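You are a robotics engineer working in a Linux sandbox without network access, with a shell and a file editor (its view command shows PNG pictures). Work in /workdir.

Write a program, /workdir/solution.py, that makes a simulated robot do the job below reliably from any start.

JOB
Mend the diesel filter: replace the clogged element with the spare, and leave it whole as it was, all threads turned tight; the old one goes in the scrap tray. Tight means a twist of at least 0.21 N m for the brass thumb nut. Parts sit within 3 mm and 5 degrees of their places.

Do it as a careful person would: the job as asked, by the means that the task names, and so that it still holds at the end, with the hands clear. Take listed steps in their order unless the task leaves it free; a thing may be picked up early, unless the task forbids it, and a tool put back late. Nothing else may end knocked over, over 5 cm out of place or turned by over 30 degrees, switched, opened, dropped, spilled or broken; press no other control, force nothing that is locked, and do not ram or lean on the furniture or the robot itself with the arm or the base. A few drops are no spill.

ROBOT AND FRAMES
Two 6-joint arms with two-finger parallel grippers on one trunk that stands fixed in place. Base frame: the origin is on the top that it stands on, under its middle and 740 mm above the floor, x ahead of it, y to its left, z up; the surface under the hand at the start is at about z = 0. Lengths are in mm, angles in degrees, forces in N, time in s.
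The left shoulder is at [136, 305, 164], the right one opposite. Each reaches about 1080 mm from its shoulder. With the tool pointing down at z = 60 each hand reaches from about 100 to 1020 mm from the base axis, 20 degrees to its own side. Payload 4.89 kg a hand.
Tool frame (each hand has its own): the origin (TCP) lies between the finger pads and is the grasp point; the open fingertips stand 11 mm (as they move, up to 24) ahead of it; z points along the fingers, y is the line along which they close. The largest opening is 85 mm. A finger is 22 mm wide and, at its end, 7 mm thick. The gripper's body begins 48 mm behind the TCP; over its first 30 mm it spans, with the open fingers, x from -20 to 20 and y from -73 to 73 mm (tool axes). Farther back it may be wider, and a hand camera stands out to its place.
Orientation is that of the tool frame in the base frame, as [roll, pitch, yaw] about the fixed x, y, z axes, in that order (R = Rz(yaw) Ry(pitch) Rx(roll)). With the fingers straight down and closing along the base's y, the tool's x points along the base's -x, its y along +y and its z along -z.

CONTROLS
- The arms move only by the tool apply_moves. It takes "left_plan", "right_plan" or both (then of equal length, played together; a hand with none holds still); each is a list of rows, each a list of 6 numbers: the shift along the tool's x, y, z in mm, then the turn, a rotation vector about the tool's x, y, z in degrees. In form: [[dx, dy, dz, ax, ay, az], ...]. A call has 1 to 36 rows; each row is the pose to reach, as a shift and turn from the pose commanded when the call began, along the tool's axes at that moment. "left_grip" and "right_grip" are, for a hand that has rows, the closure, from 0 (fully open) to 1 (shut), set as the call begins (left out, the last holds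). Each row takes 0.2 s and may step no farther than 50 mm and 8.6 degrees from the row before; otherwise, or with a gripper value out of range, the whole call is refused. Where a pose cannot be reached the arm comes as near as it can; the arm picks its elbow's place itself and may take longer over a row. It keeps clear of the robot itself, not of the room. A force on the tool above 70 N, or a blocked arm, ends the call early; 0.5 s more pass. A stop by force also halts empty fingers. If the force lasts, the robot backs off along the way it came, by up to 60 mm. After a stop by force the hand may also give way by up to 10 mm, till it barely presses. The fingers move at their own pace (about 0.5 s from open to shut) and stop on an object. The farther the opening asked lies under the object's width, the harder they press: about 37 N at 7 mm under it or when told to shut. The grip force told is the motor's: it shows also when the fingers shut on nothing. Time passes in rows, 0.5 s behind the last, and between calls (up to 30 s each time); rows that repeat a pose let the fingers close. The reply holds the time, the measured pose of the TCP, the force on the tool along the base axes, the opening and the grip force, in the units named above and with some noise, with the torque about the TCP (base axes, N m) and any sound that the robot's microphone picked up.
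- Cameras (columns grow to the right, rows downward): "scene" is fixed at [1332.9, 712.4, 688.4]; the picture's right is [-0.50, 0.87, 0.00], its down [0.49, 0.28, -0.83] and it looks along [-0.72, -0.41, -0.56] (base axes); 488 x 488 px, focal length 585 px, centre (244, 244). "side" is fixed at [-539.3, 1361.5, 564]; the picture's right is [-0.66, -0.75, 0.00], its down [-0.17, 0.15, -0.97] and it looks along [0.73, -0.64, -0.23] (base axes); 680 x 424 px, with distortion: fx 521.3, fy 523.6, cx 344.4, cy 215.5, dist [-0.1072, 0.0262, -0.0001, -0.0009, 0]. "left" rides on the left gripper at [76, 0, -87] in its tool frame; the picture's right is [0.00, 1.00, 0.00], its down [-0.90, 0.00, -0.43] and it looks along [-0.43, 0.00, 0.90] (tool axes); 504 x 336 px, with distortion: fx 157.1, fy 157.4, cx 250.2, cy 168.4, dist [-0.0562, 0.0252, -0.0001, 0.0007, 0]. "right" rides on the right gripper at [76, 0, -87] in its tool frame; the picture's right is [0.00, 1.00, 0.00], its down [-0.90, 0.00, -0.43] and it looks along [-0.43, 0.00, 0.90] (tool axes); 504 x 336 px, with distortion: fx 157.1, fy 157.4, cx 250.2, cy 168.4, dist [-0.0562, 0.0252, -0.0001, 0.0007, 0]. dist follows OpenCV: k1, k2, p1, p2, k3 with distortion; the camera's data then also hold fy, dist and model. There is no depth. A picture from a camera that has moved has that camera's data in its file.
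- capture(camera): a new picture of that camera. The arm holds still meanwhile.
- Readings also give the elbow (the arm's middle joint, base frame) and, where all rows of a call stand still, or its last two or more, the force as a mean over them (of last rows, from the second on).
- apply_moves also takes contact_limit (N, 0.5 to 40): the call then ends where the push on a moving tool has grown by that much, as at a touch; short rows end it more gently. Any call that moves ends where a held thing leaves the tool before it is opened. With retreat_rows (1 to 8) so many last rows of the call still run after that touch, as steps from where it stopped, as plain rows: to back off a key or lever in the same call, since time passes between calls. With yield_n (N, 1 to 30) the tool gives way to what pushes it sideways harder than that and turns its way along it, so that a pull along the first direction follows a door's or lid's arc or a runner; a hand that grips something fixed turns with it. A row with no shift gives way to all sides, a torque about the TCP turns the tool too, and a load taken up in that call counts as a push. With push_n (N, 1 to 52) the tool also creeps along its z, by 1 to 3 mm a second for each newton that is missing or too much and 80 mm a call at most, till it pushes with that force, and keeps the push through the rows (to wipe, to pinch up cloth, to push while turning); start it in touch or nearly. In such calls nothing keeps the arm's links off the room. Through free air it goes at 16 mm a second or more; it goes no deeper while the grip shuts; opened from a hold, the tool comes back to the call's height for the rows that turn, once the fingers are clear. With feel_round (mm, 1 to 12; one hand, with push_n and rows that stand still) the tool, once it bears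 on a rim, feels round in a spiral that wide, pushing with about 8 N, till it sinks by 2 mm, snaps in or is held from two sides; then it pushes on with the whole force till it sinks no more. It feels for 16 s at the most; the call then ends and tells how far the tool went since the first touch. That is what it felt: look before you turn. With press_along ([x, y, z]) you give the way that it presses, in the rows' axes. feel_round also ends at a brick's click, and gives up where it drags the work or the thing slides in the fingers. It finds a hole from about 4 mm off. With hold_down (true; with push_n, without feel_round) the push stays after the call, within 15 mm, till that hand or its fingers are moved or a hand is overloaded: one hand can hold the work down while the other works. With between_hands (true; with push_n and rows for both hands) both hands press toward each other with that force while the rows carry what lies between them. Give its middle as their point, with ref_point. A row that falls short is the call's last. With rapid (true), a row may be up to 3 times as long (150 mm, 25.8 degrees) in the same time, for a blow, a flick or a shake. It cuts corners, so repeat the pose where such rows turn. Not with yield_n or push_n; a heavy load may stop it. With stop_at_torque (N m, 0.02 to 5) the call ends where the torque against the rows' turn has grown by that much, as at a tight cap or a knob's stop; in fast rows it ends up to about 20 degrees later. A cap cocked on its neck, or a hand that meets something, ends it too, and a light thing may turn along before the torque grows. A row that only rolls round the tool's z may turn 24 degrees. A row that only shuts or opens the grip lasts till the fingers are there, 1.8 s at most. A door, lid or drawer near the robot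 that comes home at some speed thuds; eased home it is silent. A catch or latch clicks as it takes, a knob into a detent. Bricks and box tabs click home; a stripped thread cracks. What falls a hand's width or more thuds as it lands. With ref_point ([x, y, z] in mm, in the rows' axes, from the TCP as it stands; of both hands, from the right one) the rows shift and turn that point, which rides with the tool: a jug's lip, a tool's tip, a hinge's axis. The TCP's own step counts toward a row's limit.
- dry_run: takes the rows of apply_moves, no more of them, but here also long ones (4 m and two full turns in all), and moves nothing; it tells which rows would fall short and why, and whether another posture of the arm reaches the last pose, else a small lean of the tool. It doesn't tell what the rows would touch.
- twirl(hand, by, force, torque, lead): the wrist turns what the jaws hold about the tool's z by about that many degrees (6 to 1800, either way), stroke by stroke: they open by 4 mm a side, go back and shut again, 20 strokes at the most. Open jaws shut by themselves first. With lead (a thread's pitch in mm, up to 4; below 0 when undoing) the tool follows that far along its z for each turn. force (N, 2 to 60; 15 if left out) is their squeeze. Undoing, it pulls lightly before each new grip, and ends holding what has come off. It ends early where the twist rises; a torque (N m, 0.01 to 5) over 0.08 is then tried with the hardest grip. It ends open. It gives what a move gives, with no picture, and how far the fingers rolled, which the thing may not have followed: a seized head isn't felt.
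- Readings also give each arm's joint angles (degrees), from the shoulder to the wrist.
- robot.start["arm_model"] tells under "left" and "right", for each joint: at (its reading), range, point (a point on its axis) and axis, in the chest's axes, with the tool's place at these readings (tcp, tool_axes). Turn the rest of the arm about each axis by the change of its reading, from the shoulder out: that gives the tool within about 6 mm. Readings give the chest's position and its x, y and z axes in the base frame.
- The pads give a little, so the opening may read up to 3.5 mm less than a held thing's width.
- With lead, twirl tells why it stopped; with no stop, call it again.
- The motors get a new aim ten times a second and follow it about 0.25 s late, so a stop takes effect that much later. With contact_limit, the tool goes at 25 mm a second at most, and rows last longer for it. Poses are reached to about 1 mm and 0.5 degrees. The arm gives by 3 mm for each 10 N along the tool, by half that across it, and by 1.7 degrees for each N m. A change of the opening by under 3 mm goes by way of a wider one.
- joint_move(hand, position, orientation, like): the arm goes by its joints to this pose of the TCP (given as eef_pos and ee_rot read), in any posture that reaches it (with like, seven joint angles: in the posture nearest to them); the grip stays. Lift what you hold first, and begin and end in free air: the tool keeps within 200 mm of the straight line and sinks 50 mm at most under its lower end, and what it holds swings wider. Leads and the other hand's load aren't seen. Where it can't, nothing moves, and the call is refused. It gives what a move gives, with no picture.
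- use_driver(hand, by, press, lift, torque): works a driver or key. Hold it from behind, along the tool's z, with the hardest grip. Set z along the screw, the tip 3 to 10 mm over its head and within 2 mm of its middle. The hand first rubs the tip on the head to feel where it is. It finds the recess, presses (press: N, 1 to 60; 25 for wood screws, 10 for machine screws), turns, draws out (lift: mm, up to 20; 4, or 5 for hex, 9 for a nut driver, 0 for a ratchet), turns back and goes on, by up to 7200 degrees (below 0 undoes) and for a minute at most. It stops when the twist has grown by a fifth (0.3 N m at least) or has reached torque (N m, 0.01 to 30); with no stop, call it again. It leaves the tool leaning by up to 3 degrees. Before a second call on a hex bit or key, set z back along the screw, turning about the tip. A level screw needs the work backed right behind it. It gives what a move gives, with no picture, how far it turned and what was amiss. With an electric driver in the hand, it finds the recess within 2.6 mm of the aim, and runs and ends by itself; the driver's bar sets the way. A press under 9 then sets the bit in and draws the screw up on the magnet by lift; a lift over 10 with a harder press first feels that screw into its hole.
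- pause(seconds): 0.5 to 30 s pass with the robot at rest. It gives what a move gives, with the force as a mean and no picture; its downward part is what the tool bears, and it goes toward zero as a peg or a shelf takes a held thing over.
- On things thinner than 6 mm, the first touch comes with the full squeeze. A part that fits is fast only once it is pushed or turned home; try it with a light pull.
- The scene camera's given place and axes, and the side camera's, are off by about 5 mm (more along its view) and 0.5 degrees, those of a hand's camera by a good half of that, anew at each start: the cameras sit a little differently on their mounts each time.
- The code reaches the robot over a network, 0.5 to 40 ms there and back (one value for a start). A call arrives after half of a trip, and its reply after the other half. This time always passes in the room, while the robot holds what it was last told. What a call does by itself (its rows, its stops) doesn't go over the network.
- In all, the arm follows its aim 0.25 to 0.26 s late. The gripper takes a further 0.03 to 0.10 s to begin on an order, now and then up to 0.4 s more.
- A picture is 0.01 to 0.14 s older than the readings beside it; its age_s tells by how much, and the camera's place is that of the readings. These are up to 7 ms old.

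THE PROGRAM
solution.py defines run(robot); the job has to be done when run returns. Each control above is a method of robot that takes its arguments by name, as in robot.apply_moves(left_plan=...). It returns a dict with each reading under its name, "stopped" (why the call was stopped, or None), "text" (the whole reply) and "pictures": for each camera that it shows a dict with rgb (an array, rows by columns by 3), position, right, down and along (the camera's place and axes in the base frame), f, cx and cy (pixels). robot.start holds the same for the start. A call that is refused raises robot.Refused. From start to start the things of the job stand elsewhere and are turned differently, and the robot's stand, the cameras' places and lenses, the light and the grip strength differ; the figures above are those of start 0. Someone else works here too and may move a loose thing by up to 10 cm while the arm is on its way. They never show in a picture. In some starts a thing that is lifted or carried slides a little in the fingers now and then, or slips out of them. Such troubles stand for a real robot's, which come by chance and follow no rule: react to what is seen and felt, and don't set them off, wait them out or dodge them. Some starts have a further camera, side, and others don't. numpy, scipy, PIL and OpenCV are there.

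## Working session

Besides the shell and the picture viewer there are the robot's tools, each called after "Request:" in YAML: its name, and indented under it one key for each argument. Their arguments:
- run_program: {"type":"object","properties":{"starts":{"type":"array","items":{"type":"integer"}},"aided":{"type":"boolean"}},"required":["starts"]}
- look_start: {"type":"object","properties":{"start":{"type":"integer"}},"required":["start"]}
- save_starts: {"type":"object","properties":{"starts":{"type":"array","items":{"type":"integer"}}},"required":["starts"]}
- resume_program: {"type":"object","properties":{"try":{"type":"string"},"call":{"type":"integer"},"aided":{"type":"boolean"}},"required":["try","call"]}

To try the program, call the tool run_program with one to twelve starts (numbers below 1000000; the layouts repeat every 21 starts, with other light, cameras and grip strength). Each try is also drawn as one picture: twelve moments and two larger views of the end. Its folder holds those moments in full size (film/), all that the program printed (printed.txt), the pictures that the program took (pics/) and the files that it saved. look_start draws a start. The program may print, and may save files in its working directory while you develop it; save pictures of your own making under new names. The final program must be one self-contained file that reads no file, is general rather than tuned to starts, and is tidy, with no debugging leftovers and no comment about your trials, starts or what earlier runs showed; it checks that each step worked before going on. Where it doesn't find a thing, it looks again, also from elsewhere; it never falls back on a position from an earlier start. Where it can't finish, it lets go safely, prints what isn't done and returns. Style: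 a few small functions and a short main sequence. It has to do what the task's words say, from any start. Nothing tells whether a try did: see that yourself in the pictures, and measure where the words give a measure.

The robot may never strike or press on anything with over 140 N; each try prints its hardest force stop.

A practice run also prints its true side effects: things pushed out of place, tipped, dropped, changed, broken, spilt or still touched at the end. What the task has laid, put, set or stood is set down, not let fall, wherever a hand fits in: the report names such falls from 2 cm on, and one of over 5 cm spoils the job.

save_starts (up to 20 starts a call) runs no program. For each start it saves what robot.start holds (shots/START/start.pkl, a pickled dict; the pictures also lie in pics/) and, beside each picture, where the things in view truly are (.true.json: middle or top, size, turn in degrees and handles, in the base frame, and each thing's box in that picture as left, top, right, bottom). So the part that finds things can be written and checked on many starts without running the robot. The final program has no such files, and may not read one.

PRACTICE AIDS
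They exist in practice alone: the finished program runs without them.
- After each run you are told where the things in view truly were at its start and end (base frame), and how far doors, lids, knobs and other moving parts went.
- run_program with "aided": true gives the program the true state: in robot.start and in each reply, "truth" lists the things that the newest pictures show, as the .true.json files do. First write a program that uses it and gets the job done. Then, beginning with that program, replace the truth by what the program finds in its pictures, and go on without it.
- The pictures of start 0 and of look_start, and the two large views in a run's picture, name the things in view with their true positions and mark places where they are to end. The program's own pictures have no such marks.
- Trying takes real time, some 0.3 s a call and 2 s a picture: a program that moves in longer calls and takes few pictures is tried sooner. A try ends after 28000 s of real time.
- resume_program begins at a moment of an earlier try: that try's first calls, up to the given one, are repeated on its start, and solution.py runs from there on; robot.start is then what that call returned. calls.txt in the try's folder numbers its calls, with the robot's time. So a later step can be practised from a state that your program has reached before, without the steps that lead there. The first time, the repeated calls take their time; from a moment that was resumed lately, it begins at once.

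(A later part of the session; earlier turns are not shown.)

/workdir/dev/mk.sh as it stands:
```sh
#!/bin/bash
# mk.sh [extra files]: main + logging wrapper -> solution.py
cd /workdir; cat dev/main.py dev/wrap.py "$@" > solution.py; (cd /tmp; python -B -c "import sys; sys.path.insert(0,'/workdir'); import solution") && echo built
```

```bash
cd /workdir; sed -n 330,874p dev/main.py
```

```text
    def play(self, rows, **options):
        """Play rows; True if the touch or twist that the options ask for has ended them."""
        rows = np.array(rows, float)
        reply = self.robot.apply_moves(left_plan=rows.tolist(), **options)
        self.read(reply)
        self.aim = self.aim + self.aim_axes @ rows[-1, :3]
        self.aim_axes = self.aim_axes @ Rotation.from_rotvec(rows[-1, 3:], degrees=True).as_matrix()
        gave_way = {"yield_n", "push_n"} & set(options)
        fell_short = np.linalg.norm(self.aim - self.position) > 8
        if reply["stopped"] or gave_way or fell_short:
            self.aim, self.aim_axes = self.position, self.axes
        if self.load and self.gap < 2 * self.load.radius - 8:
            self.load = None
            raise Mishap("it slipped out of the fingers")
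        if (reply["stopped"] or fell_short) and not options:
            raise Mishap(reply["stopped"] or "the arm fell short")
        return bool(reply["stopped"])

    def move(self, position, heading=None, step=None, **options):
        """Go straight to a pose in rows of step mm; True if a touch has ended the move."""
        self.heading = self.heading if heading is None else heading
        start, goal = np.r_[self.aim, self.heading_of(self.aim_axes)], np.r_[position, self.heading]
        step = step or (30 if self.load else 45)
        count = int(max(np.linalg.norm((goal - start)[:3]) / step, np.linalg.norm((goal - start)[3:]) / 8)) + 1
        for poses in np.array_split(np.linspace(start, goal, count + 1)[1:], count // 20 + 1):
            turns = Rotation.from_matrix([self.aim_axes.T @ tool_axes(pose[3:]) for pose in poses])
            if self.play(np.c_[(poses[:, :3] - self.aim) @ self.aim_axes, turns.as_rotvec(degrees=True)], **options):
                return True
        return False

    def settle(self, goal, point=np.zeros(3), within=0.4):
        """Trim the pose till a point that rides with the tool is at the goal."""
        for _ in range(4):
            miss = goal - self.position - self.axes @ point
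            if np.linalg.norm(miss * [1, 1, 0.5]) < within:
                break
            self.move(self.aim + (miss if np.linalg.norm(miss) > 3 else 0.7 * miss))

    def rise(self, height):
        """Draw back along the fingers up to a height."""
        if self.aim[2] < height - 3:
            back = tool_axes(self.heading)[:, 2] if abs(self.heading[1]) < 35 else UP
            self.move(self.aim + back / back[2] * (height - self.aim[2]))

    def roll(self, angle, feed=0, press=0, step=22, **options):
        """Turn about the fingers' axis, clockwise from above, while advancing by press and then by feed."""
        shares = np.linspace(0, 1, int(abs(angle) / step) + 2)[1:]
        stopped = self.play([[0, 0, press + feed * share, 0, 0, angle * share] for share in shares], **options)
        self.heading = self.heading_of(self.aim_axes)[0], self.heading[1]
        return stopped

    def wind(self, wrist):
        self.roll(self.joints[-1] - wrist)

    def open(self, gap):
        self.load = None
        if abs(gap - self.gap) > 2:
            self.play(np.zeros((1, 6)), left_grip=1 - gap / 85)

    def clasp(self, part):
        self.play(np.zeros((1, 6)), left_grip=1 - (2 * part.radius - 13) / 85)
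        if abs(self.gap - 2 * part.radius) > 5:
            raise Mishap("the fingers have missed it")

    def picture(self):
        return self.robot.capture(camera="left")["pictures"]["left"]


def hand_hull(part, axes):
    """Points on the underside of the opened hand, from its TCP, also on its way in."""
    finger = opening(part) / 2
    tips = [[x, side * (finger + 8), 22] for x in (-11, 0, 11) for side in (-1, 1)]
    balls = np.array([[0, finger + 10, -15, 13], [0, -finger - 10, -15, 13], [0, 60, -50, 18], [0, -60, -50, 18],
                      [88, 0, -100, 27], [-88, 0, -110, 27], [0, 0, -100, 42], [0, 0, -170, 42], [0, 0, -WRIST, 70]])
    skin = np.vstack([-UP, 0.87 * level(np.arange(0, 360, 45)) - UP / 2])
    points = np.vstack([tips @ axes.T] + [axes @ ball[:3] + ball[3] * skin for ball in balls])
    return np.vstack([points - back * axes[:, 2] for back in (0, 30, 60)])


# Knowing where things are

class Bench:
    """What is known of the table: the stud, the tray, the bare wood and where the loose parts were last seen."""
    CELL, SPAN = 4, 640

    def __init__(self, robot):
        self.arm, self.wood, self.mount = Arm(robot), WOOD, np.zeros(6)
        self.stud = self.tray = self.room = self.depth = self.pose = self.bias = None
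        self.vantages, self.places = [], {}

    def look(self):
        return View(self.arm.picture(), self.wood, self.mount)

    def look_from(self, place, height):
        """Look down from over a place, or from as near as the arm reaches."""
        arm = self.arm
        farthest = np.sqrt(REACH ** 2 - (height + WRIST - arm.shoulder[2]) ** 2)
        share = min(1, farthest / apart(place, arm.shoulder))
        arm.rise(LOW)
        arm.move(at_height(arm.shoulder[:2] + share * (place[:2] - arm.shoulder[:2]), height), PLUMB)
        return self.look()

    def chart(self, views):
        """Map how far each place is from clutter or the table's edge, and how deep it is in clutter."""
        cells = at_height(grid(self.stud, self.SPAN, self.CELL), 0)
        bare = np.sort([view.shows("wood", cells) for view in views], 0)[-2] > 0.6
        bare = ndimage.binary_opening(bare.reshape(2 * self.SPAN // self.CELL + 1, -1), iterations=2)
        patches, _ = ndimage.label(bare)
        bare = patches == np.argmax(np.bincount(patches[bare], minlength=2))
        self.room, self.depth = (self.CELL * ndimage.distance_transform_edt(mask) for mask in (bare, ~bare))

    def cells(self, places):
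        index = np.round((places[..., :2] - self.stud + self.SPAN) / self.CELL).astype(int)
        return tuple(np.moveaxis(index.clip(0, 2 * self.SPAN // self.CELL)[..., ::-1], -1, 0))

    def in_tray(self, places, margin=0):
        sides = level(self.tray[2] + np.array([0, 90]))[:, :2]
        return np.abs((places[..., :2] - self.tray[:2]) @ sides.T).max(-1) < TRAY_HALF + margin

    def heights(self, places, but):
        """A cautious guess of how high things stand at the places, leaving out one part."""
        depth = self.depth[self.cells(places)]
        heights = np.where(self.in_tray(places, 6), TRAY_RIM + 5, (depth > 0) * (35 + 1.3 * depth))
        heights[apart(places, self.stud) < COVER.radius] = STUD_TOP + 6
        for part, place in self.places.items():
            if part != but:
                heights = np.maximum(heights, (apart(places, place) < part.radius + 8) * (part.height + 10))
        return heights

    def free_spot(self, but):
        """A place on bare wood, well clear of the table's edge and of everything on it."""
        places = grid(self.stud, self.SPAN, 2 * self.CELL)
        room = np.minimum(self.room[self.cells(places)], apart(places, self.tray) - 1.4 * TRAY_HALF + 15)
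        for part, place in self.places.items():
            if part != but:
                room = np.minimum(room, apart(places, place) - part.radius - 10)
        room *= np.abs(apart(places, self.arm.shoulder) - 570) < 270
        best = np.argmax(np.minimum(room, 85) - 0.03 * apart(places, self.stud))
        if room[best] < but.radius + 20:
            raise Mishap("there is no room for it on the table")
        return places[best]

    def best_heading(self, part, headings, tcp_for):
        """The heading at which the hand is in reach and least crowded; tcp_for(axes) is where it has to be."""
        def cost(heading):
            axes = tool_axes(heading)
            tcp = tcp_for(axes)
            hull = tcp + hand_hull(part, axes)
            crowding = np.clip(self.heights(hull, part) - hull[:, 2], 0, 20).sum()
            stretch = np.linalg.norm(tcp - (WRIST + 150) * axes[:, 2] - self.arm.shoulder) - REACH
            return crowding + 20 * max(stretch, 0) + 0.1 * abs(heading[0]) + abs(heading[1])

        return min(headings, key=cost)

    def search(self, view, part, around, reach, clutter=8):
        """The score, middle and axis of a loose part, standing or lying, where such a part can be."""
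        places = grid(around, reach, 2.5)
        in_tray, on_base = self.in_tray(places), apart(places, self.stud) < 90
        possible = (self.depth[self.cells(places)] < clutter) | in_tray | on_base
        floors = at_height(places, TRAY_FLOOR * in_tray)[possible & (apart(places, self.stud) > 25)]
        if not len(floors):
            return 0, at_height(around, 0), UP
        lying = floors + part.radius * UP
        lying = lying[np.argsort(-view.shows(part.flank, lying))[:3000]]
        ways = level(np.arange(0, 180, 12))
        middles = np.vstack([floors + part.height / 2 * UP, np.repeat(lying, len(ways), 0)])
        axes = np.vstack([np.tile(UP, (len(floors), 1)), np.tile(ways, (len(lying), 1))])
        scores = np.r_[match(view, part, middles[:len(floors)]),
                       (0.85 if is_tall(part) else 0.6) * match(view, part, middles[len(floors):], axes[len(floors):])]
        middle, axis = middles[np.argmax(scores)], axes[np.argmax(scores)]

        def placed(change):
            return middle + [*change[:2], 0], Rotation.from_rotvec(change[2] * UP, degrees=True).apply(axis)

        middle, axis = placed(refine(lambda change: [(view, part, *placed(change))], np.zeros(3), [5, 5, 10]))
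        return match(view, part, middle[None], axis)[0], middle, axis

    def height_on_stud(self, part):
        """The height of a part's foot on the stud, or None if it is not there."""
        view = self.look_from(self.stud, LOW)
        feet = np.arange(part.seat - 6, STUD_TOP - part.mouth, 0.5)
        scores = match(view, part, at_height(np.tile(self.stud, (len(feet), 1)), feet + part.height / 2))
        return feet[np.argmax(scores)] if scores.max() > 0.2 else None

    def held_foot(self, view):
        """Measure the part in the fingers; the heading that holds it upright, and its foot in the tool's frame."""
        score, pose = find_held(view, self.arm, self.pose)
        pose = pose - self.bias if score > 0.2 else self.pose
        return (self.arm.heading[0], -pose[3]), pose[:3] - held_axes(pose) * self.arm.load.height


def look_round(arm, place, height):
    arm.move(at_height(place, height), (arm.heading[0], 0))
    pictures = []
    for wrist in sorted((-120, 0, 120), key=lambda wrist: abs(wrist - arm.joints[-1])):
        arm.wind(wrist)
        pictures.append(arm.picture())
    return pictures


def find_filter(bench):
    """Find the stud, learn the table's colour and correct the hand camera; the pictures taken."""
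    arm = bench.arm
    arm.rise(HIGH)
    views = [View(picture) for picture in arm.robot.start["pictures"].values()]
    views += [View(arm.picture()), View(arm.robot.capture(camera="scene")["pictures"]["scene"])]
    for guess, _ in filter_places(views, arm.shoulder + [450, -100, 0], 520):
        bench.look_from(guess, HIGH)
        pictures = look_round(arm, arm.aim, HIGH)
        place, score = next(filter_places([View(picture) for picture in pictures], guess, 120))
        if score > 0.35:
            bench.wood = wood_tint([View(picture) for picture in pictures], place)
            arm.move(at_height(place, HIGH))
            pictures += look_round(arm, place, LOW)
            bench.stud, bench.mount = calibrate([View(picture, bench.wood) for picture in pictures], place)
            arm.wind(0)
            return pictures
    raise Mishap("the closed filter is nowhere to be seen")


def survey(bench):
    """Find the filter, the tray, the spare and the bare table."""
    views = [View(picture, bench.wood, bench.mount) for picture in find_filter(bench)]
    homeward = unit(bench.arm.shoulder[:2] - bench.stud)
    bench.vantages = [bench.stud + distance * homeward for distance in (0, 190, 380)]
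    bench.arm.rise(HIGH)
    overviews = [bench.look_from(vantage, HIGH) for vantage in bench.vantages[1:]]
    bench.chart(views + overviews)
    score, bench.tray = max((find_tray(view, view.eye, 330) for view in overviews + views[:1]), key=lambda f: f[0])
    if score < 0.45:
        raise Mishap("the scrap tray is nowhere to be seen")
    score, place, _ = max((bench.search(view, SPARE, view.eye, 450, 30) for view in overviews + views[:3]),
                          key=lambda found: found[0])
    if score < 0.35:
        raise Mishap("the spare is nowhere to be seen")
    bench.places[SPARE] = place
    cells = grid(bench.stud, bench.SPAN, bench.CELL)
    bench.depth[bench.cells(cells[apart(cells, place) < 2 * SPARE.radius])] = 0


# Handling

def tcp_on(part, middle, axis, axes):
    """Where the TCP goes for a grasp of the part with these tool axes."""
    pad = 8 if is_tall(part) else 18
    clear = 0 if is_tall(part) else 8 * abs(axes[2, 0])
    return middle + axis * (part.hold - pad - part.height / 2) - pad * axes[:, 2] + clear * UP


def take_hold(bench, part, middle, axis):
    """Shut the fingers on a part and note how it sits in them."""
    arm = bench.arm
    x, _, z = (middle + axis * part.height / 2 - arm.position) @ arm.axes
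    arm.clasp(part)
    tilt = np.degrees(np.arctan2(axis @ arm.axes[:, 0], -axis @ arm.axes[:, 2]))
    arm.load, bench.pose, bench.bias = part, np.array([x, 0, z, tilt]), np.zeros(4)


def carry_height(part):
    """The TCP's height at which a part clears the stud however far it has slid in the fingers."""
    return STUD_TOP + 8 + FINGER + part.height


def reach_for(bench, part, middle, axis):
    """Bring the open hand to just short of a loose part; the end that will be its top."""
    arm = bench.arm
    if axis[2] > 0.5:
        choices = {(yaw, lean): axis for yaw in range(-135, 136, 15) for lean in range(0, 36, 5)}
    else:
        ends = [axis] if part is COVER else [axis, -axis]
        choices = {(np.degrees(np.arctan2(way * end[1], way * end[0])), -45 * way): end
                   for end in ends for way in (1, -1)}
        choices = {heading: end for heading, end in choices.items() if abs(heading[0]) < 140}
    heading = bench.best_heading(part, choices, lambda axes: tcp_on(part, middle, axis, axes))
    axes = tool_axes(heading)
    tcp = tcp_on(part, middle, choices[heading], axes)
    arm.open(opening(part))
    arm.rise(LOW)
    arm.move(tcp + axes[:, 2] / axes[2, 2] * (LOW - tcp[2]), heading)
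    hover = tcp - axes[:, 2] * (55 if is_tall(part) else 35)
    arm.move(hover + axes[:, 2] / axes[2, 2] * max(LOOSE_TOP + FINGER - hover[2], 0))
    if hover[2] < arm.aim[2] - 3 and arm.move(hover, step=5, contact_limit=4):
        raise Mishap("something is in the hand's way")
    return choices[heading]


def close_in(bench, part):
    """Find a loose part and hover at it, following it if it moves; its middle and axis."""
    last = bench.places[part]
    for vantage, height in [(last, LOW)] + [(vantage, HIGH) for vantage in [last] + bench.vantages]:
        bench.arm.open(85)
        score, middle, axis = bench.search(bench.look_from(vantage, height), part, vantage, height + 40)
        for _ in range(3):
            if score < 0.3:
                break
            bench.places[part], end = middle, reach_for(bench, part, middle, axis)
            score, middle, axis = bench.search(bench.look(), part, middle, 130)
            if score > 0.3 and apart(middle, bench.places[part]) < 10 and abs(axis @ end) > 0.98:
                bench.places[part] = middle
                return middle, axis * np.sign(axis @ end)
    raise Mishap("it is nowhere to be seen")


def pick_up(bench, part):
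    """Take a loose part from the table; True if it was standing."""
    arm = bench.arm
    middle, axis = close_in(bench, part)
    tcp = tcp_on(part, middle, axis, tool_axes(arm.heading))
    hover = tcp + arm.axes[:, 2] * ((arm.position - tcp) @ arm.axes[:, 2])
    arm.settle(hover, within=2)
    if arm.move(tcp + arm.aim - arm.position, step=5, contact_limit=4) and arm.position[2] > tcp[2] + 3:
        raise Mishap("the fingers have met something on the way down")
    arm.settle(tcp, within=0.7)
    take_hold(bench, part, middle, axis)
    score, seen = find_held(bench.look(), arm, bench.pose)
    if score > 0.2 and np.all(np.abs(seen - bench.pose) < [3.5, 2, 3.5, 5]):
        bench.bias = seen - bench.pose
    arm.move(arm.aim + 15 * UP, step=10)
    return axis[2] > 0.5


def set_down(bench, place, floor=0):
    """Stand the held part at a place, by touch, and draw back."""
    arm, part = bench.arm, bench.arm.load
    heading, foot = bench.held_foot(bench.look())
    offset = tool_axes(heading) @ foot
    rest = at_height(place, floor) - offset
    arm.move(at_height(rest, arm.aim[2]), heading)
    arm.move(rest + UP * min(40, arm.aim[2] - rest[2]))
    arm.move(rest + UP * 8, step=5, contact_limit=4) or arm.move(rest - UP * 8, step=2, contact_limit=3)
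    if not -6 < arm.position[2] - rest[2] < 14:
        raise Mishap("it has not come to rest where it should")
    bench.places[part] = at_height(place, floor + part.height / 2)
    arm.open(opening(part))
    arm.move(arm.aim - arm.axes[:, 2] * 60)


def carry_to(bench, place):
    arm, part = bench.arm, bench.arm.load
    arm.rise(carry_height(part))
    heading = (arm.heading[0], -bench.pose[3])
    foot = bench.pose[:3] - held_axes(bench.pose) * part.height
    arm.move(at_height(place - (tool_axes(heading) @ foot)[:2], carry_height(part)), heading)


def park(bench):
    """Stand the held part on a free spot of the table."""
    arm, part = bench.arm, bench.arm.load
    spot = bench.free_spot(part)
    arm.rise(carry_height(part))
    headings = [(arm.heading[0] + turn, -bench.pose[3]) for turn in range(-270, 271, 15)]
    middle = at_height(spot, part.height / 2)
    arm.heading = bench.best_heading(part, [heading for heading in headings if abs(heading[0]) < 140],
                                     lambda axes: tcp_on(part, middle, UP, axes))
    carry_to(bench, spot)
    set_down(bench, spot)


def grip_on_stud(bench, part, foot):
    arm = bench.arm
    tcp = at_height(bench.stud, foot + part.hold)
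    if arm.aim[2] > tcp[2] + 25:
        arm.move(tcp + 25 * UP)
    if arm.aim[2] > tcp[2] + 5 and arm.move(tcp, step=5, contact_limit=5):
        raise Mishap("the fingers have met something on the way down")
    arm.settle(tcp, within=0.7)
    take_hold(bench, part, at_height(bench.stud, foot + part.height / 2), UP)


def regrip_nut(bench, wrist, foot):
    bench.arm.open(2 * NUT.radius + 13)
    bench.arm.wind(wrist)
    grip_on_stud(bench, NUT, foot)


def unscrew(bench, foot):
    """Undo the nut stroke by stroke till a light pull lifts it."""
    arm, feed = bench.arm, PITCH * STROKE / 360
    for stroke in range(12):
        regrip_nut(bench, -STROKE / 2, min(foot + stroke * feed, THREAD_START))
        arm.roll(-STROKE, -feed)
        if not arm.move(arm.aim + 8 * UP, step=4, contact_limit=5):
            arm.move(arm.aim + 12 * UP)
            return arm.wind(0)
    arm.open(opening(NUT))
    raise Mishap("it does not come off the thread")


def lift_off(bench, part, foot):
    arm = bench.arm
    arm.open(opening(part))
    if part is NUT:
        unscrew(bench, foot)
    else:
        grip_on_stud(bench, part, foot)
        arm.move(at_height(bench.stud, STUD_TOP + 5 + part.hold), step=12, yield_n=3)
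    bench.places[part] = bench.stud


def fetch(bench, part):
    """Get a part into the fingers, upright, from the stud or from wherever it has got to."""
    if apart(bench.places.get(part, bench.stud), bench.stud) < 25:
        foot = bench.height_on_stud(part)
        if foot is not None:
            return lift_off(bench, part, part.seat if abs(foot - part.seat) < 3 else foot)
        bench.places[part] = bench.stud
    if not pick_up(bench, part):
        park(bench)
        if not pick_up(bench, part):
            raise Mishap("it has fallen over")


def put_aside(bench, part):
    fetch(bench, part)
    park(bench)
    score, bench.places[part], _ = bench.search(bench.look(), part, bench.places[part], 130)
    if score < 0.3:
        raise Mishap("it is not where it was set down")


def scrap(bench, part):
    """Stand the part in the middle of the tray."""
    fetch(bench, part)
    for _ in range(3):
        place = bench.tray[:2]
        carry_to(bench, place)
        score, tray = find_tray(bench.look(), place, 130)
        bench.tray = tray if score > 0.4 else bench.tray
        if apart(bench.tray, place) < 15:
            break
    set_down(bench, bench.tray[:2], TRAY_FLOOR)
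    view = bench.look_from(bench.tray, LOW)
    score, tray = find_tray(view, bench.tray, 130)
    bench.tray = tray if score > 0.4 else bench.tray
    score, bench.places[part], _ = bench.search(view, part, bench.tray, 130)
    if score < 0.25 or not bench.in_tray(bench.places[part], -15):
        raise Mishap("it is not in the tray")


def enter(bench, foot):
    """Lower the held part till the stud is in its bore, feeling round for it if need be."""
    arm, part = bench.arm, bench.arm.load
    tip = at_height(bench.stud, STUD_TOP - part.mouth)

    def depth():
        return tip[2] - (arm.position + arm.axes @ foot)[2]

    arm.settle(at_height(tip, tip[2] - depth()), foot, within=1.5)
    if arm.move(arm.aim + (depth() + 5) * UP, step=5, contact_limit=4):
        raise Mishap("it has met something short of the stud")
    arm.settle(tip + 4 * UP, foot)
    if arm.move(arm.aim + (depth() - 10) * UP, step=2, contact_limit=3) and depth() < 4:
        arm.play(np.zeros((2, 6)), push_n=6, feel_round=4, press_along=(-arm.aim_axes[2]).tolist())
    if depth() < 2.5:
        raise Mishap("the stud has not found its bore")
    return STUD_TOP - part.mouth - depth()


def fit(bench, part):
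    """Slide a part over the stud down to its seat; the nut only as far as its thread."""
    arm, seat = bench.arm, THREAD_START if part is NUT else part.seat
    fetch(bench, part)
    carry_to(bench, bench.stud)
    bench.places[part] = bench.stud
    arm.heading, foot = bench.held_foot(bench.look())
    arm.move(at_height(bench.stud - (tool_axes(arm.heading) @ foot)[:2], arm.aim[2]))
    to_go = enter(bench, foot) - seat
    if part is not NUT:
        rest = arm.position[2] - to_go
        if to_go > 8:
            arm.move(at_height(arm.position, rest + 6), step=5, yield_n=2, contact_limit=12)
        arm.move(at_height(arm.position, rest - 6), step=2, contact_limit=6)
        if arm.position[2] > rest + 5:
            raise Mishap("it sticks short of its seat")
    arm.open(opening(part))
    foot = bench.height_on_stud(part)
    if foot is None or abs(foot - seat) > 3:
        raise Mishap("it is not on its seat")
    del bench.places[part]


def screw_down(bench, part):
    """Run the nut down its thread, then twist it in small steps till it is tight."""
    arm, feed = bench.arm, PITCH * STROKE / 360
    foot = bench.height_on_stud(part)
    if foot is None:
        fit(bench, part)
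    start = THREAD_START if foot is None else min(foot, THREAD_START)
    for stroke in range(10):
        regrip_nut(bench, STROKE / 2, max(start - stroke * feed, part.seat))
        if not arm.roll(STROKE, feed, press=0.7, step=10, stop_at_torque=0.22):
            continue
        regrip_nut(bench, 0, max(start - stroke * feed, part.seat))
        for _ in range(15):
            arm.roll(3)
            if arm.twist > TIGHT:
                arm.open(opening(part))
                foot = bench.height_on_stud(part)
                if foot is None or foot > part.seat + 2:
                    raise Mishap("it has gone tight above its seat")
                return
    arm.open(opening(part))
    raise Mishap("it does not go tight")


def free_hand(bench):
    """Put down what the hand holds and draw it back."""
    arm = bench.arm
    if arm.load:
        if apart(arm.position, bench.stud) < 40:
            arm.move(at_height(arm.aim, max(arm.aim[2], STUD_TOP + 5 + arm.load.hold)), step=5, contact_limit=15)
        park(bench)
    if arm.aim[2] < LOW - 3:
        arm.open(min(arm.gap + 22, 85))
        arm.rise(LOW)


def persist(bench, step, *parts):
    """Do a step, starting it afresh after a mishap; True once it is done."""
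    for attempt in range(5):
        try:
            if attempt:
                free_hand(bench)
            step(bench, *parts)
            return True
        except Mishap as mishap:
            print(" ".join([step.__name__] + [part.name for part in parts]) + ":", mishap)
    return False


def withdraw(bench):
    free_hand(bench)
    bench.arm.move(at_height(bench.arm.aim, max(bench.arm.aim[2], LOW + 60)), PLUMB)


def run(robot):
    bench = Bench(robot)
    steps = [(survey,), (put_aside, NUT), (put_aside, COVER), (put_aside, RING), (scrap, CLOGGED),
             (fit, SPARE), (fit, RING), (fit, COVER), (fit, NUT), (screw_down, NUT)]
    while steps and persist(bench, *steps[0]):
        steps.pop(0)
    persist(bench, withdraw)
    for step, *parts in steps:
        print("Not done:", step.__name__.replace("_", " "), *(part.name for part in parts))
```

```bash
cd /workdir; dev/mk.sh; nproc
```

```text
built
2
```

Request:
run_program:
  starts: [2]
  aided: true

```text
start 2: the program ran to its end; ended at 434 s after 331 calls; force stops 0; side effects: none; picture: runs/013_start2/film.png
truly, at the start (base frame, mm): spare middle [827.0, 450.0, 32.0], turned -113.0 degrees; filter cover middle [830.0, 320.0, 76.0], turned -180.0 degrees; brass thumb nut middle [830.0, 320.0, 124.0], turned -180.0 degrees; scrap tray top [619.0, 379.0, 4.0], turned -28.0 degrees; model boat leaflet middle [469.0, -20.0, 133.0], turned -90.0 degrees; cabin roof middle [322.0, -20.0, 21.0], turned -90.0 degrees; roof rest middle [322.0, -20.0, 6.0], turned -90.0 degrees; model hull middle [205.0, -20.0, 26.0], turned -90.0 degrees; scrap tray middle [619.0, 379.0, 15.0], turned 152.0 degrees; red cabin middle [290.0, 280.0, 21.0], turned -90.0 degrees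; blue cabin middle [290.0, 390.0, 17.0], turned -90.0 degrees
truly, at the end (base frame, mm): spare middle [831.0, 320.0, 67.0], turned -112.0 degrees; filter cover middle [831.0, 319.0, 76.0], turned 180.0 degrees; brass thumb nut middle [830.0, 320.0, 123.0], turned 77.0 degrees; clogged element middle [620.0, 378.0, 36.0], turned -179.0 degrees; scrap tray top [619.0, 379.0, 4.0], turned -28.0 degrees; diesel filter leaflet middle [860.0, 135.0, 133.0], turned -179.0 degrees; model boat leaflet middle [469.0, -20.0, 133.0], turned -90.0 degrees; scrap tray middle [619.0, 379.0, 15.0], turned 152.0 degrees; cabin roof middle [322.0, -20.0, 21.0], turned -90.0 degrees; model hull middle [205.0, -20.0, 26.0], turned -90.0 degrees; fuse box leaflet middle [820.0, -81.0, 133.0], turned 0.0 degrees; red cabin middle [290.0, 280.0, 21.0], turned -90.0 degrees
```

```bash
cd /workdir; cat runs/013_start2/printed.txt | head; grep -v '^      c' runs/013_start2/log.txt
```

```text
  6 t11 wood_tint  -> [0.2 -0.4 5.1]
  9 t18 calibrate  -> ([830.4 319.8] [0.4 -1.5 3.9 -0.5 -0.1 -0.0])
 11 t24 find_tray  -> (0.82 [618.6 377.0 62.0])
 11 t24 find_tray  -> (0.74 [616.0 378.6 62.0])
 11 t24 find_tray  -> (0.50 [618.2 371.4 60.0])
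 11 t24 search spare -> (0.56 [832.0 451.9 32.0] [0.0 0.0 1.0]) TRUE [827.0, 450.0, 32.0] tilt 0 rel [-371.8 79.2 293.1]
 11 t24 search spare -> (0.65 [832.1 451.2 32.0] [0.0 0.0 1.0]) TRUE [827.0, 450.0, 32.0] tilt 0 rel [-371.8 79.2 293.1]
 11 t24 search spare -> (0.61 [828.4 451.2 32.0] [0.0 0.0 1.0]) TRUE [827.0, 450.0, 32.0] tilt 0 rel [-371.8 79.2 293.1]
 11 t24 search spare -> (0.61 [826.4 449.0 32.0] [0.0 0.0 1.0]) TRUE [827.0, 450.0, 32.0] tilt 0 rel [-371.8 79.2 293.1]
 11 t24 search spare -> (0.68 [825.8 452.3 32.0] [0.0 0.0 1.0]) TRUE [827.0, 450.0, 32.0] tilt 0 rel [-371.8 79.2 293.1]
 12 t31 height_on_stud thumb -> 115.50 TRUE [830.0, 320.0, 124.0] tilt 0 rel [-2.1 1.8 56.8]
 12 t113 free_spot thumb -> [486.4 279.8]
 12 t114 best_heading thumb -> (2.80 -0.00)
 13 t117 find_held thumb -> (0.50 [-1.5 -0.6 13.1 0.0]) TRUE [485.0, 279.0, 155.0] tilt 0 rel [-0.3 0.0 19.0]
 13 t117 held_foot thumb -> ((2.80 -0.01) [-1.5 -0.6 28.1]) TRUE [485.0, 279.0, 155.0] tilt 0 rel [-0.3 0.0 19.0]
 14 t124 search thumb -> (0.62 [483.7 281.3 7.5] [0.0 0.0 1.0]) TRUE [484.0, 282.0, 8.0] tilt 0 rel [-1.7 -2.4 80.9]
 15 t128 height_on_stud cover -> 34.00 TRUE [830.0, 320.0, 76.0] tilt 0 rel [4.9 2.7 105.0]
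 15 t137 free_spot cover -> [462.4 415.8]
 15 t138 best_heading cover -> (0 -0.10)
 16 t141 find_held cover -> (0.63 [-0.2 0.0 -10.8 -0.8]) TRUE [460.0, 416.0, 211.0] tilt 1 rel [0.9 0.1 29.1]
 16 t141 held_foot cover -> ((0 0.76) [0.8 0.0 69.2]) TRUE [460.0, 416.0, 211.0] tilt 1 rel [0.9 0.1 29.1]
 17 t148 search cover -> (0.70 [463.6 416.3 40.0] [0.0 0.0 1.0]) TRUE [463.0, 416.0, 41.0] tilt 0 rel [0.2 -1.5 89.5]
 18 t152 height_on_stud pressure -> 102.00 TRUE [830.0, 320.0, 105.0] tilt 0 rel [1.7 2.1 73.5]
 18 t159 free_spot pressure -> [390.4 327.8]
 18 t160 best_heading pressure -> (0 -0.00)
 19 t164 find_held pressure -> (0.60 [-0.4 -0.2 17.4 0.0]) TRUE [388.0, 326.0, 148.0] tilt 0 rel [-0.1 -0.4 23.3]
 19 t164 held_foot pressure -> ((0 -0.00) [-0.4 -0.2 29.1]) TRUE [388.0, 326.0, 148.0] tilt 0 rel [-0.1 -0.4 23.3]
 20 t171 search pressure -> (0.64 [388.1 327.2 5.8] [0.0 0.0 1.0]) TRUE [388.0, 327.0, 6.0] tilt 0 rel [-0.2 -0.9 81.7]
 21 t175 height_on_stud clogged -> 34.00 TRUE [830.0, 320.0, 67.0] tilt 0 rel [2.8 1.5 109.6]
 22 t188 find_tray clogged -> (0.68 [620.1 378.5 62.0])
 23 t188 find_held clogged -> (0.67 [-0.8 -0.3 -6.5 0.1]) TRUE [620.0, 374.0, 197.0] tilt 0 rel [-0.1 -0.4 26.0]
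 23 t188 held_foot clogged -> ((0 -0.05) [-0.9 -0.3 57.5]) TRUE [620.0, 374.0, 197.0] tilt 0 rel [-0.1 -0.4 26.0]
 24 t198 find_tray  -> (0.81 [620.1 378.5 62.0])
 24 t198 search clogged -> (0.71 [620.2 377.3 36.0] [0.0 0.0 1.0]) TRUE [620.0, 378.0, 36.0] tilt 0 rel [0.5 -0.2 144.4]
 25 t200 search spare -> (0.54 [827.7 449.2 32.0] [0.0 0.0 1.0]) TRUE [827.0, 450.0, 32.0] tilt 0 rel [-1.5 0.4 147.4]
 25 t200 best_heading spare -> (0 0)
 26 t204 search spare -> (0.57 [827.1 449.5 32.0] [0.0 0.0 1.0]) TRUE [827.0, 450.0, 32.0] tilt 0 rel [1.6 -1.0 81.4]
 27 t210 find_held spare -> (0.55 [0.0 -0.3 -6.6 2.2]) TRUE [827.0, 449.0, 32.0] tilt 0 rel [0.1 -0.1 25.1]
 28 t214 find_held spare -> (0.64 [-1.4 0.0 -6.5 -0.5]) TRUE [829.0, 320.0, 199.0] tilt 0 rel [0.4 0.3 25.0]
 28 t214 held_foot spare -> ((0 2.37) [1.4 0.4 56.9]) TRUE [829.0, 320.0, 199.0] tilt 0 rel [0.4 0.3 25.0]
 28 t222 enter spare -> 118.26
 29 t230 height_on_stud spare -> 37.50 TRUE [831.0, 320.0, 67.0] tilt 0 rel [-0.0 -0.9 112.4]
 30 t233 search pressure -> (0.62 [388.1 327.1 5.8] [0.0 0.0 1.0]) TRUE [388.0, 327.0, 6.0] tilt 0 rel [2.5 -2.7 174.9]
 30 t233 best_heading pressure -> (0 0)
 31 t239 search pressure -> (0.65 [388.2 327.0 5.8] [0.0 0.0 1.0]) TRUE [388.0, 327.0, 6.0] tilt 0 rel [0.7 -2.4 55.4]
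 32 t244 find_held pressure -> (0.52 [-0.0 -0.2 13.8 0.1]) TRUE [388.0, 327.0, 6.0] tilt 0 rel [-0.0 -0.1 19.9]
 33 t250 find_held pressure -> (0.44 [-0.2 -0.2 14.1 0.1]) TRUE [831.0, 319.0, 153.0] tilt 0 rel [-0.1 0.2 20.0]
 33 t250 held_foot pressure -> ((0 -0.10) [-0.3 0.0 26.3]) TRUE [831.0, 319.0, 153.0] tilt 0 rel [-0.1 0.2 20.0]
 33 t257 enter pressure -> 120.55
 34 t262 height_on_stud pressure -> 100.50 TRUE [830.0, 320.0, 105.0] tilt 0 rel [-2.1 -0.2 74.3]
 35 t266 search cover -> (0.72 [463.4 416.4 40.0] [0.0 0.0 1.0]) TRUE [463.0, 416.0, 41.0] tilt 0 rel [0.2 -1.7 140.3]
 35 t266 best_heading cover -> (0 0)
 36 t269 search cover -> (0.71 [463.6 416.3 40.0] [0.0 0.0 1.0]) TRUE [463.0, 416.0, 41.0] tilt 0 rel [0.1 -0.0 84.6]
 37 t276 find_held cover -> (0.58 [0.5 -0.3 -9.2 -0.7]) TRUE [463.0, 416.0, 41.0] tilt 0 rel [1.0 -0.5 30.1]
 38 t281 find_held cover -> (0.70 [1.0 -0.3 -9.6 -0.3]) TRUE [828.0, 321.0, 212.0] tilt 0 rel [1.2 0.1 30.3]
 38 t281 held_foot cover -> ((0 -0.70) [0.3 -0.1 70.6]) TRUE [828.0, 321.0, 212.0] tilt 0 rel [1.2 0.1 30.3]
 38 t294 enter cover -> 42.67
 39 t298 height_on_stud cover -> 35.00 TRUE [831.0, 319.0, 76.0] tilt 0 rel [2.1 -1.7 105.2]
 40 t302 search thumb -> (0.66 [484.9 281.1 7.5] [0.0 0.0 1.0]) TRUE [484.0, 282.0, 8.0] tilt 0 rel [-0.7 -0.7 169.7]
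 40 t302 best_heading thumb -> (0 0)
 41 t308 search thumb -> (0.62 [484.2 281.3 7.5] [0.0 0.0 1.0]) TRUE [484.0, 282.0, 8.0] tilt 0 rel [0.5 -0.9 54.7]
 42 t312 find_held thumb -> (0.40 [0.2 -0.4 11.3 0.0]) TRUE [484.0, 281.0, 8.0] tilt 1 rel [0.5 -0.1 18.5]
 43 t318 find_held thumb -> (0.44 [0.3 -0.3 11.1 0.0]) TRUE [829.0, 320.0, 158.0] tilt 1 rel [0.9 0.0 18.6]
 43 t318 held_foot thumb -> ((0 -0.00) [0.5 0.1 26.2]) TRUE [829.0, 320.0, 158.0] tilt 1 rel [0.9 0.0 18.6]
 43 t325 enter thumb -> 123.61
 44 t327 height_on_stud thumb -> 125.50 TRUE [830.0, 320.0, 131.0] tilt 0 rel [-1.5 -1.2 48.0]
 45 t328 height_on_stud thumb -> 123.00 TRUE [830.0, 320.0, 131.0] tilt 0 rel [-1.4 -1.2 48.0]
 46 t433 height_on_stud thumb -> 114.50 TRUE [830.0, 320.0, 123.0] tilt 0 rel [0.3 1.8 56.1]
```

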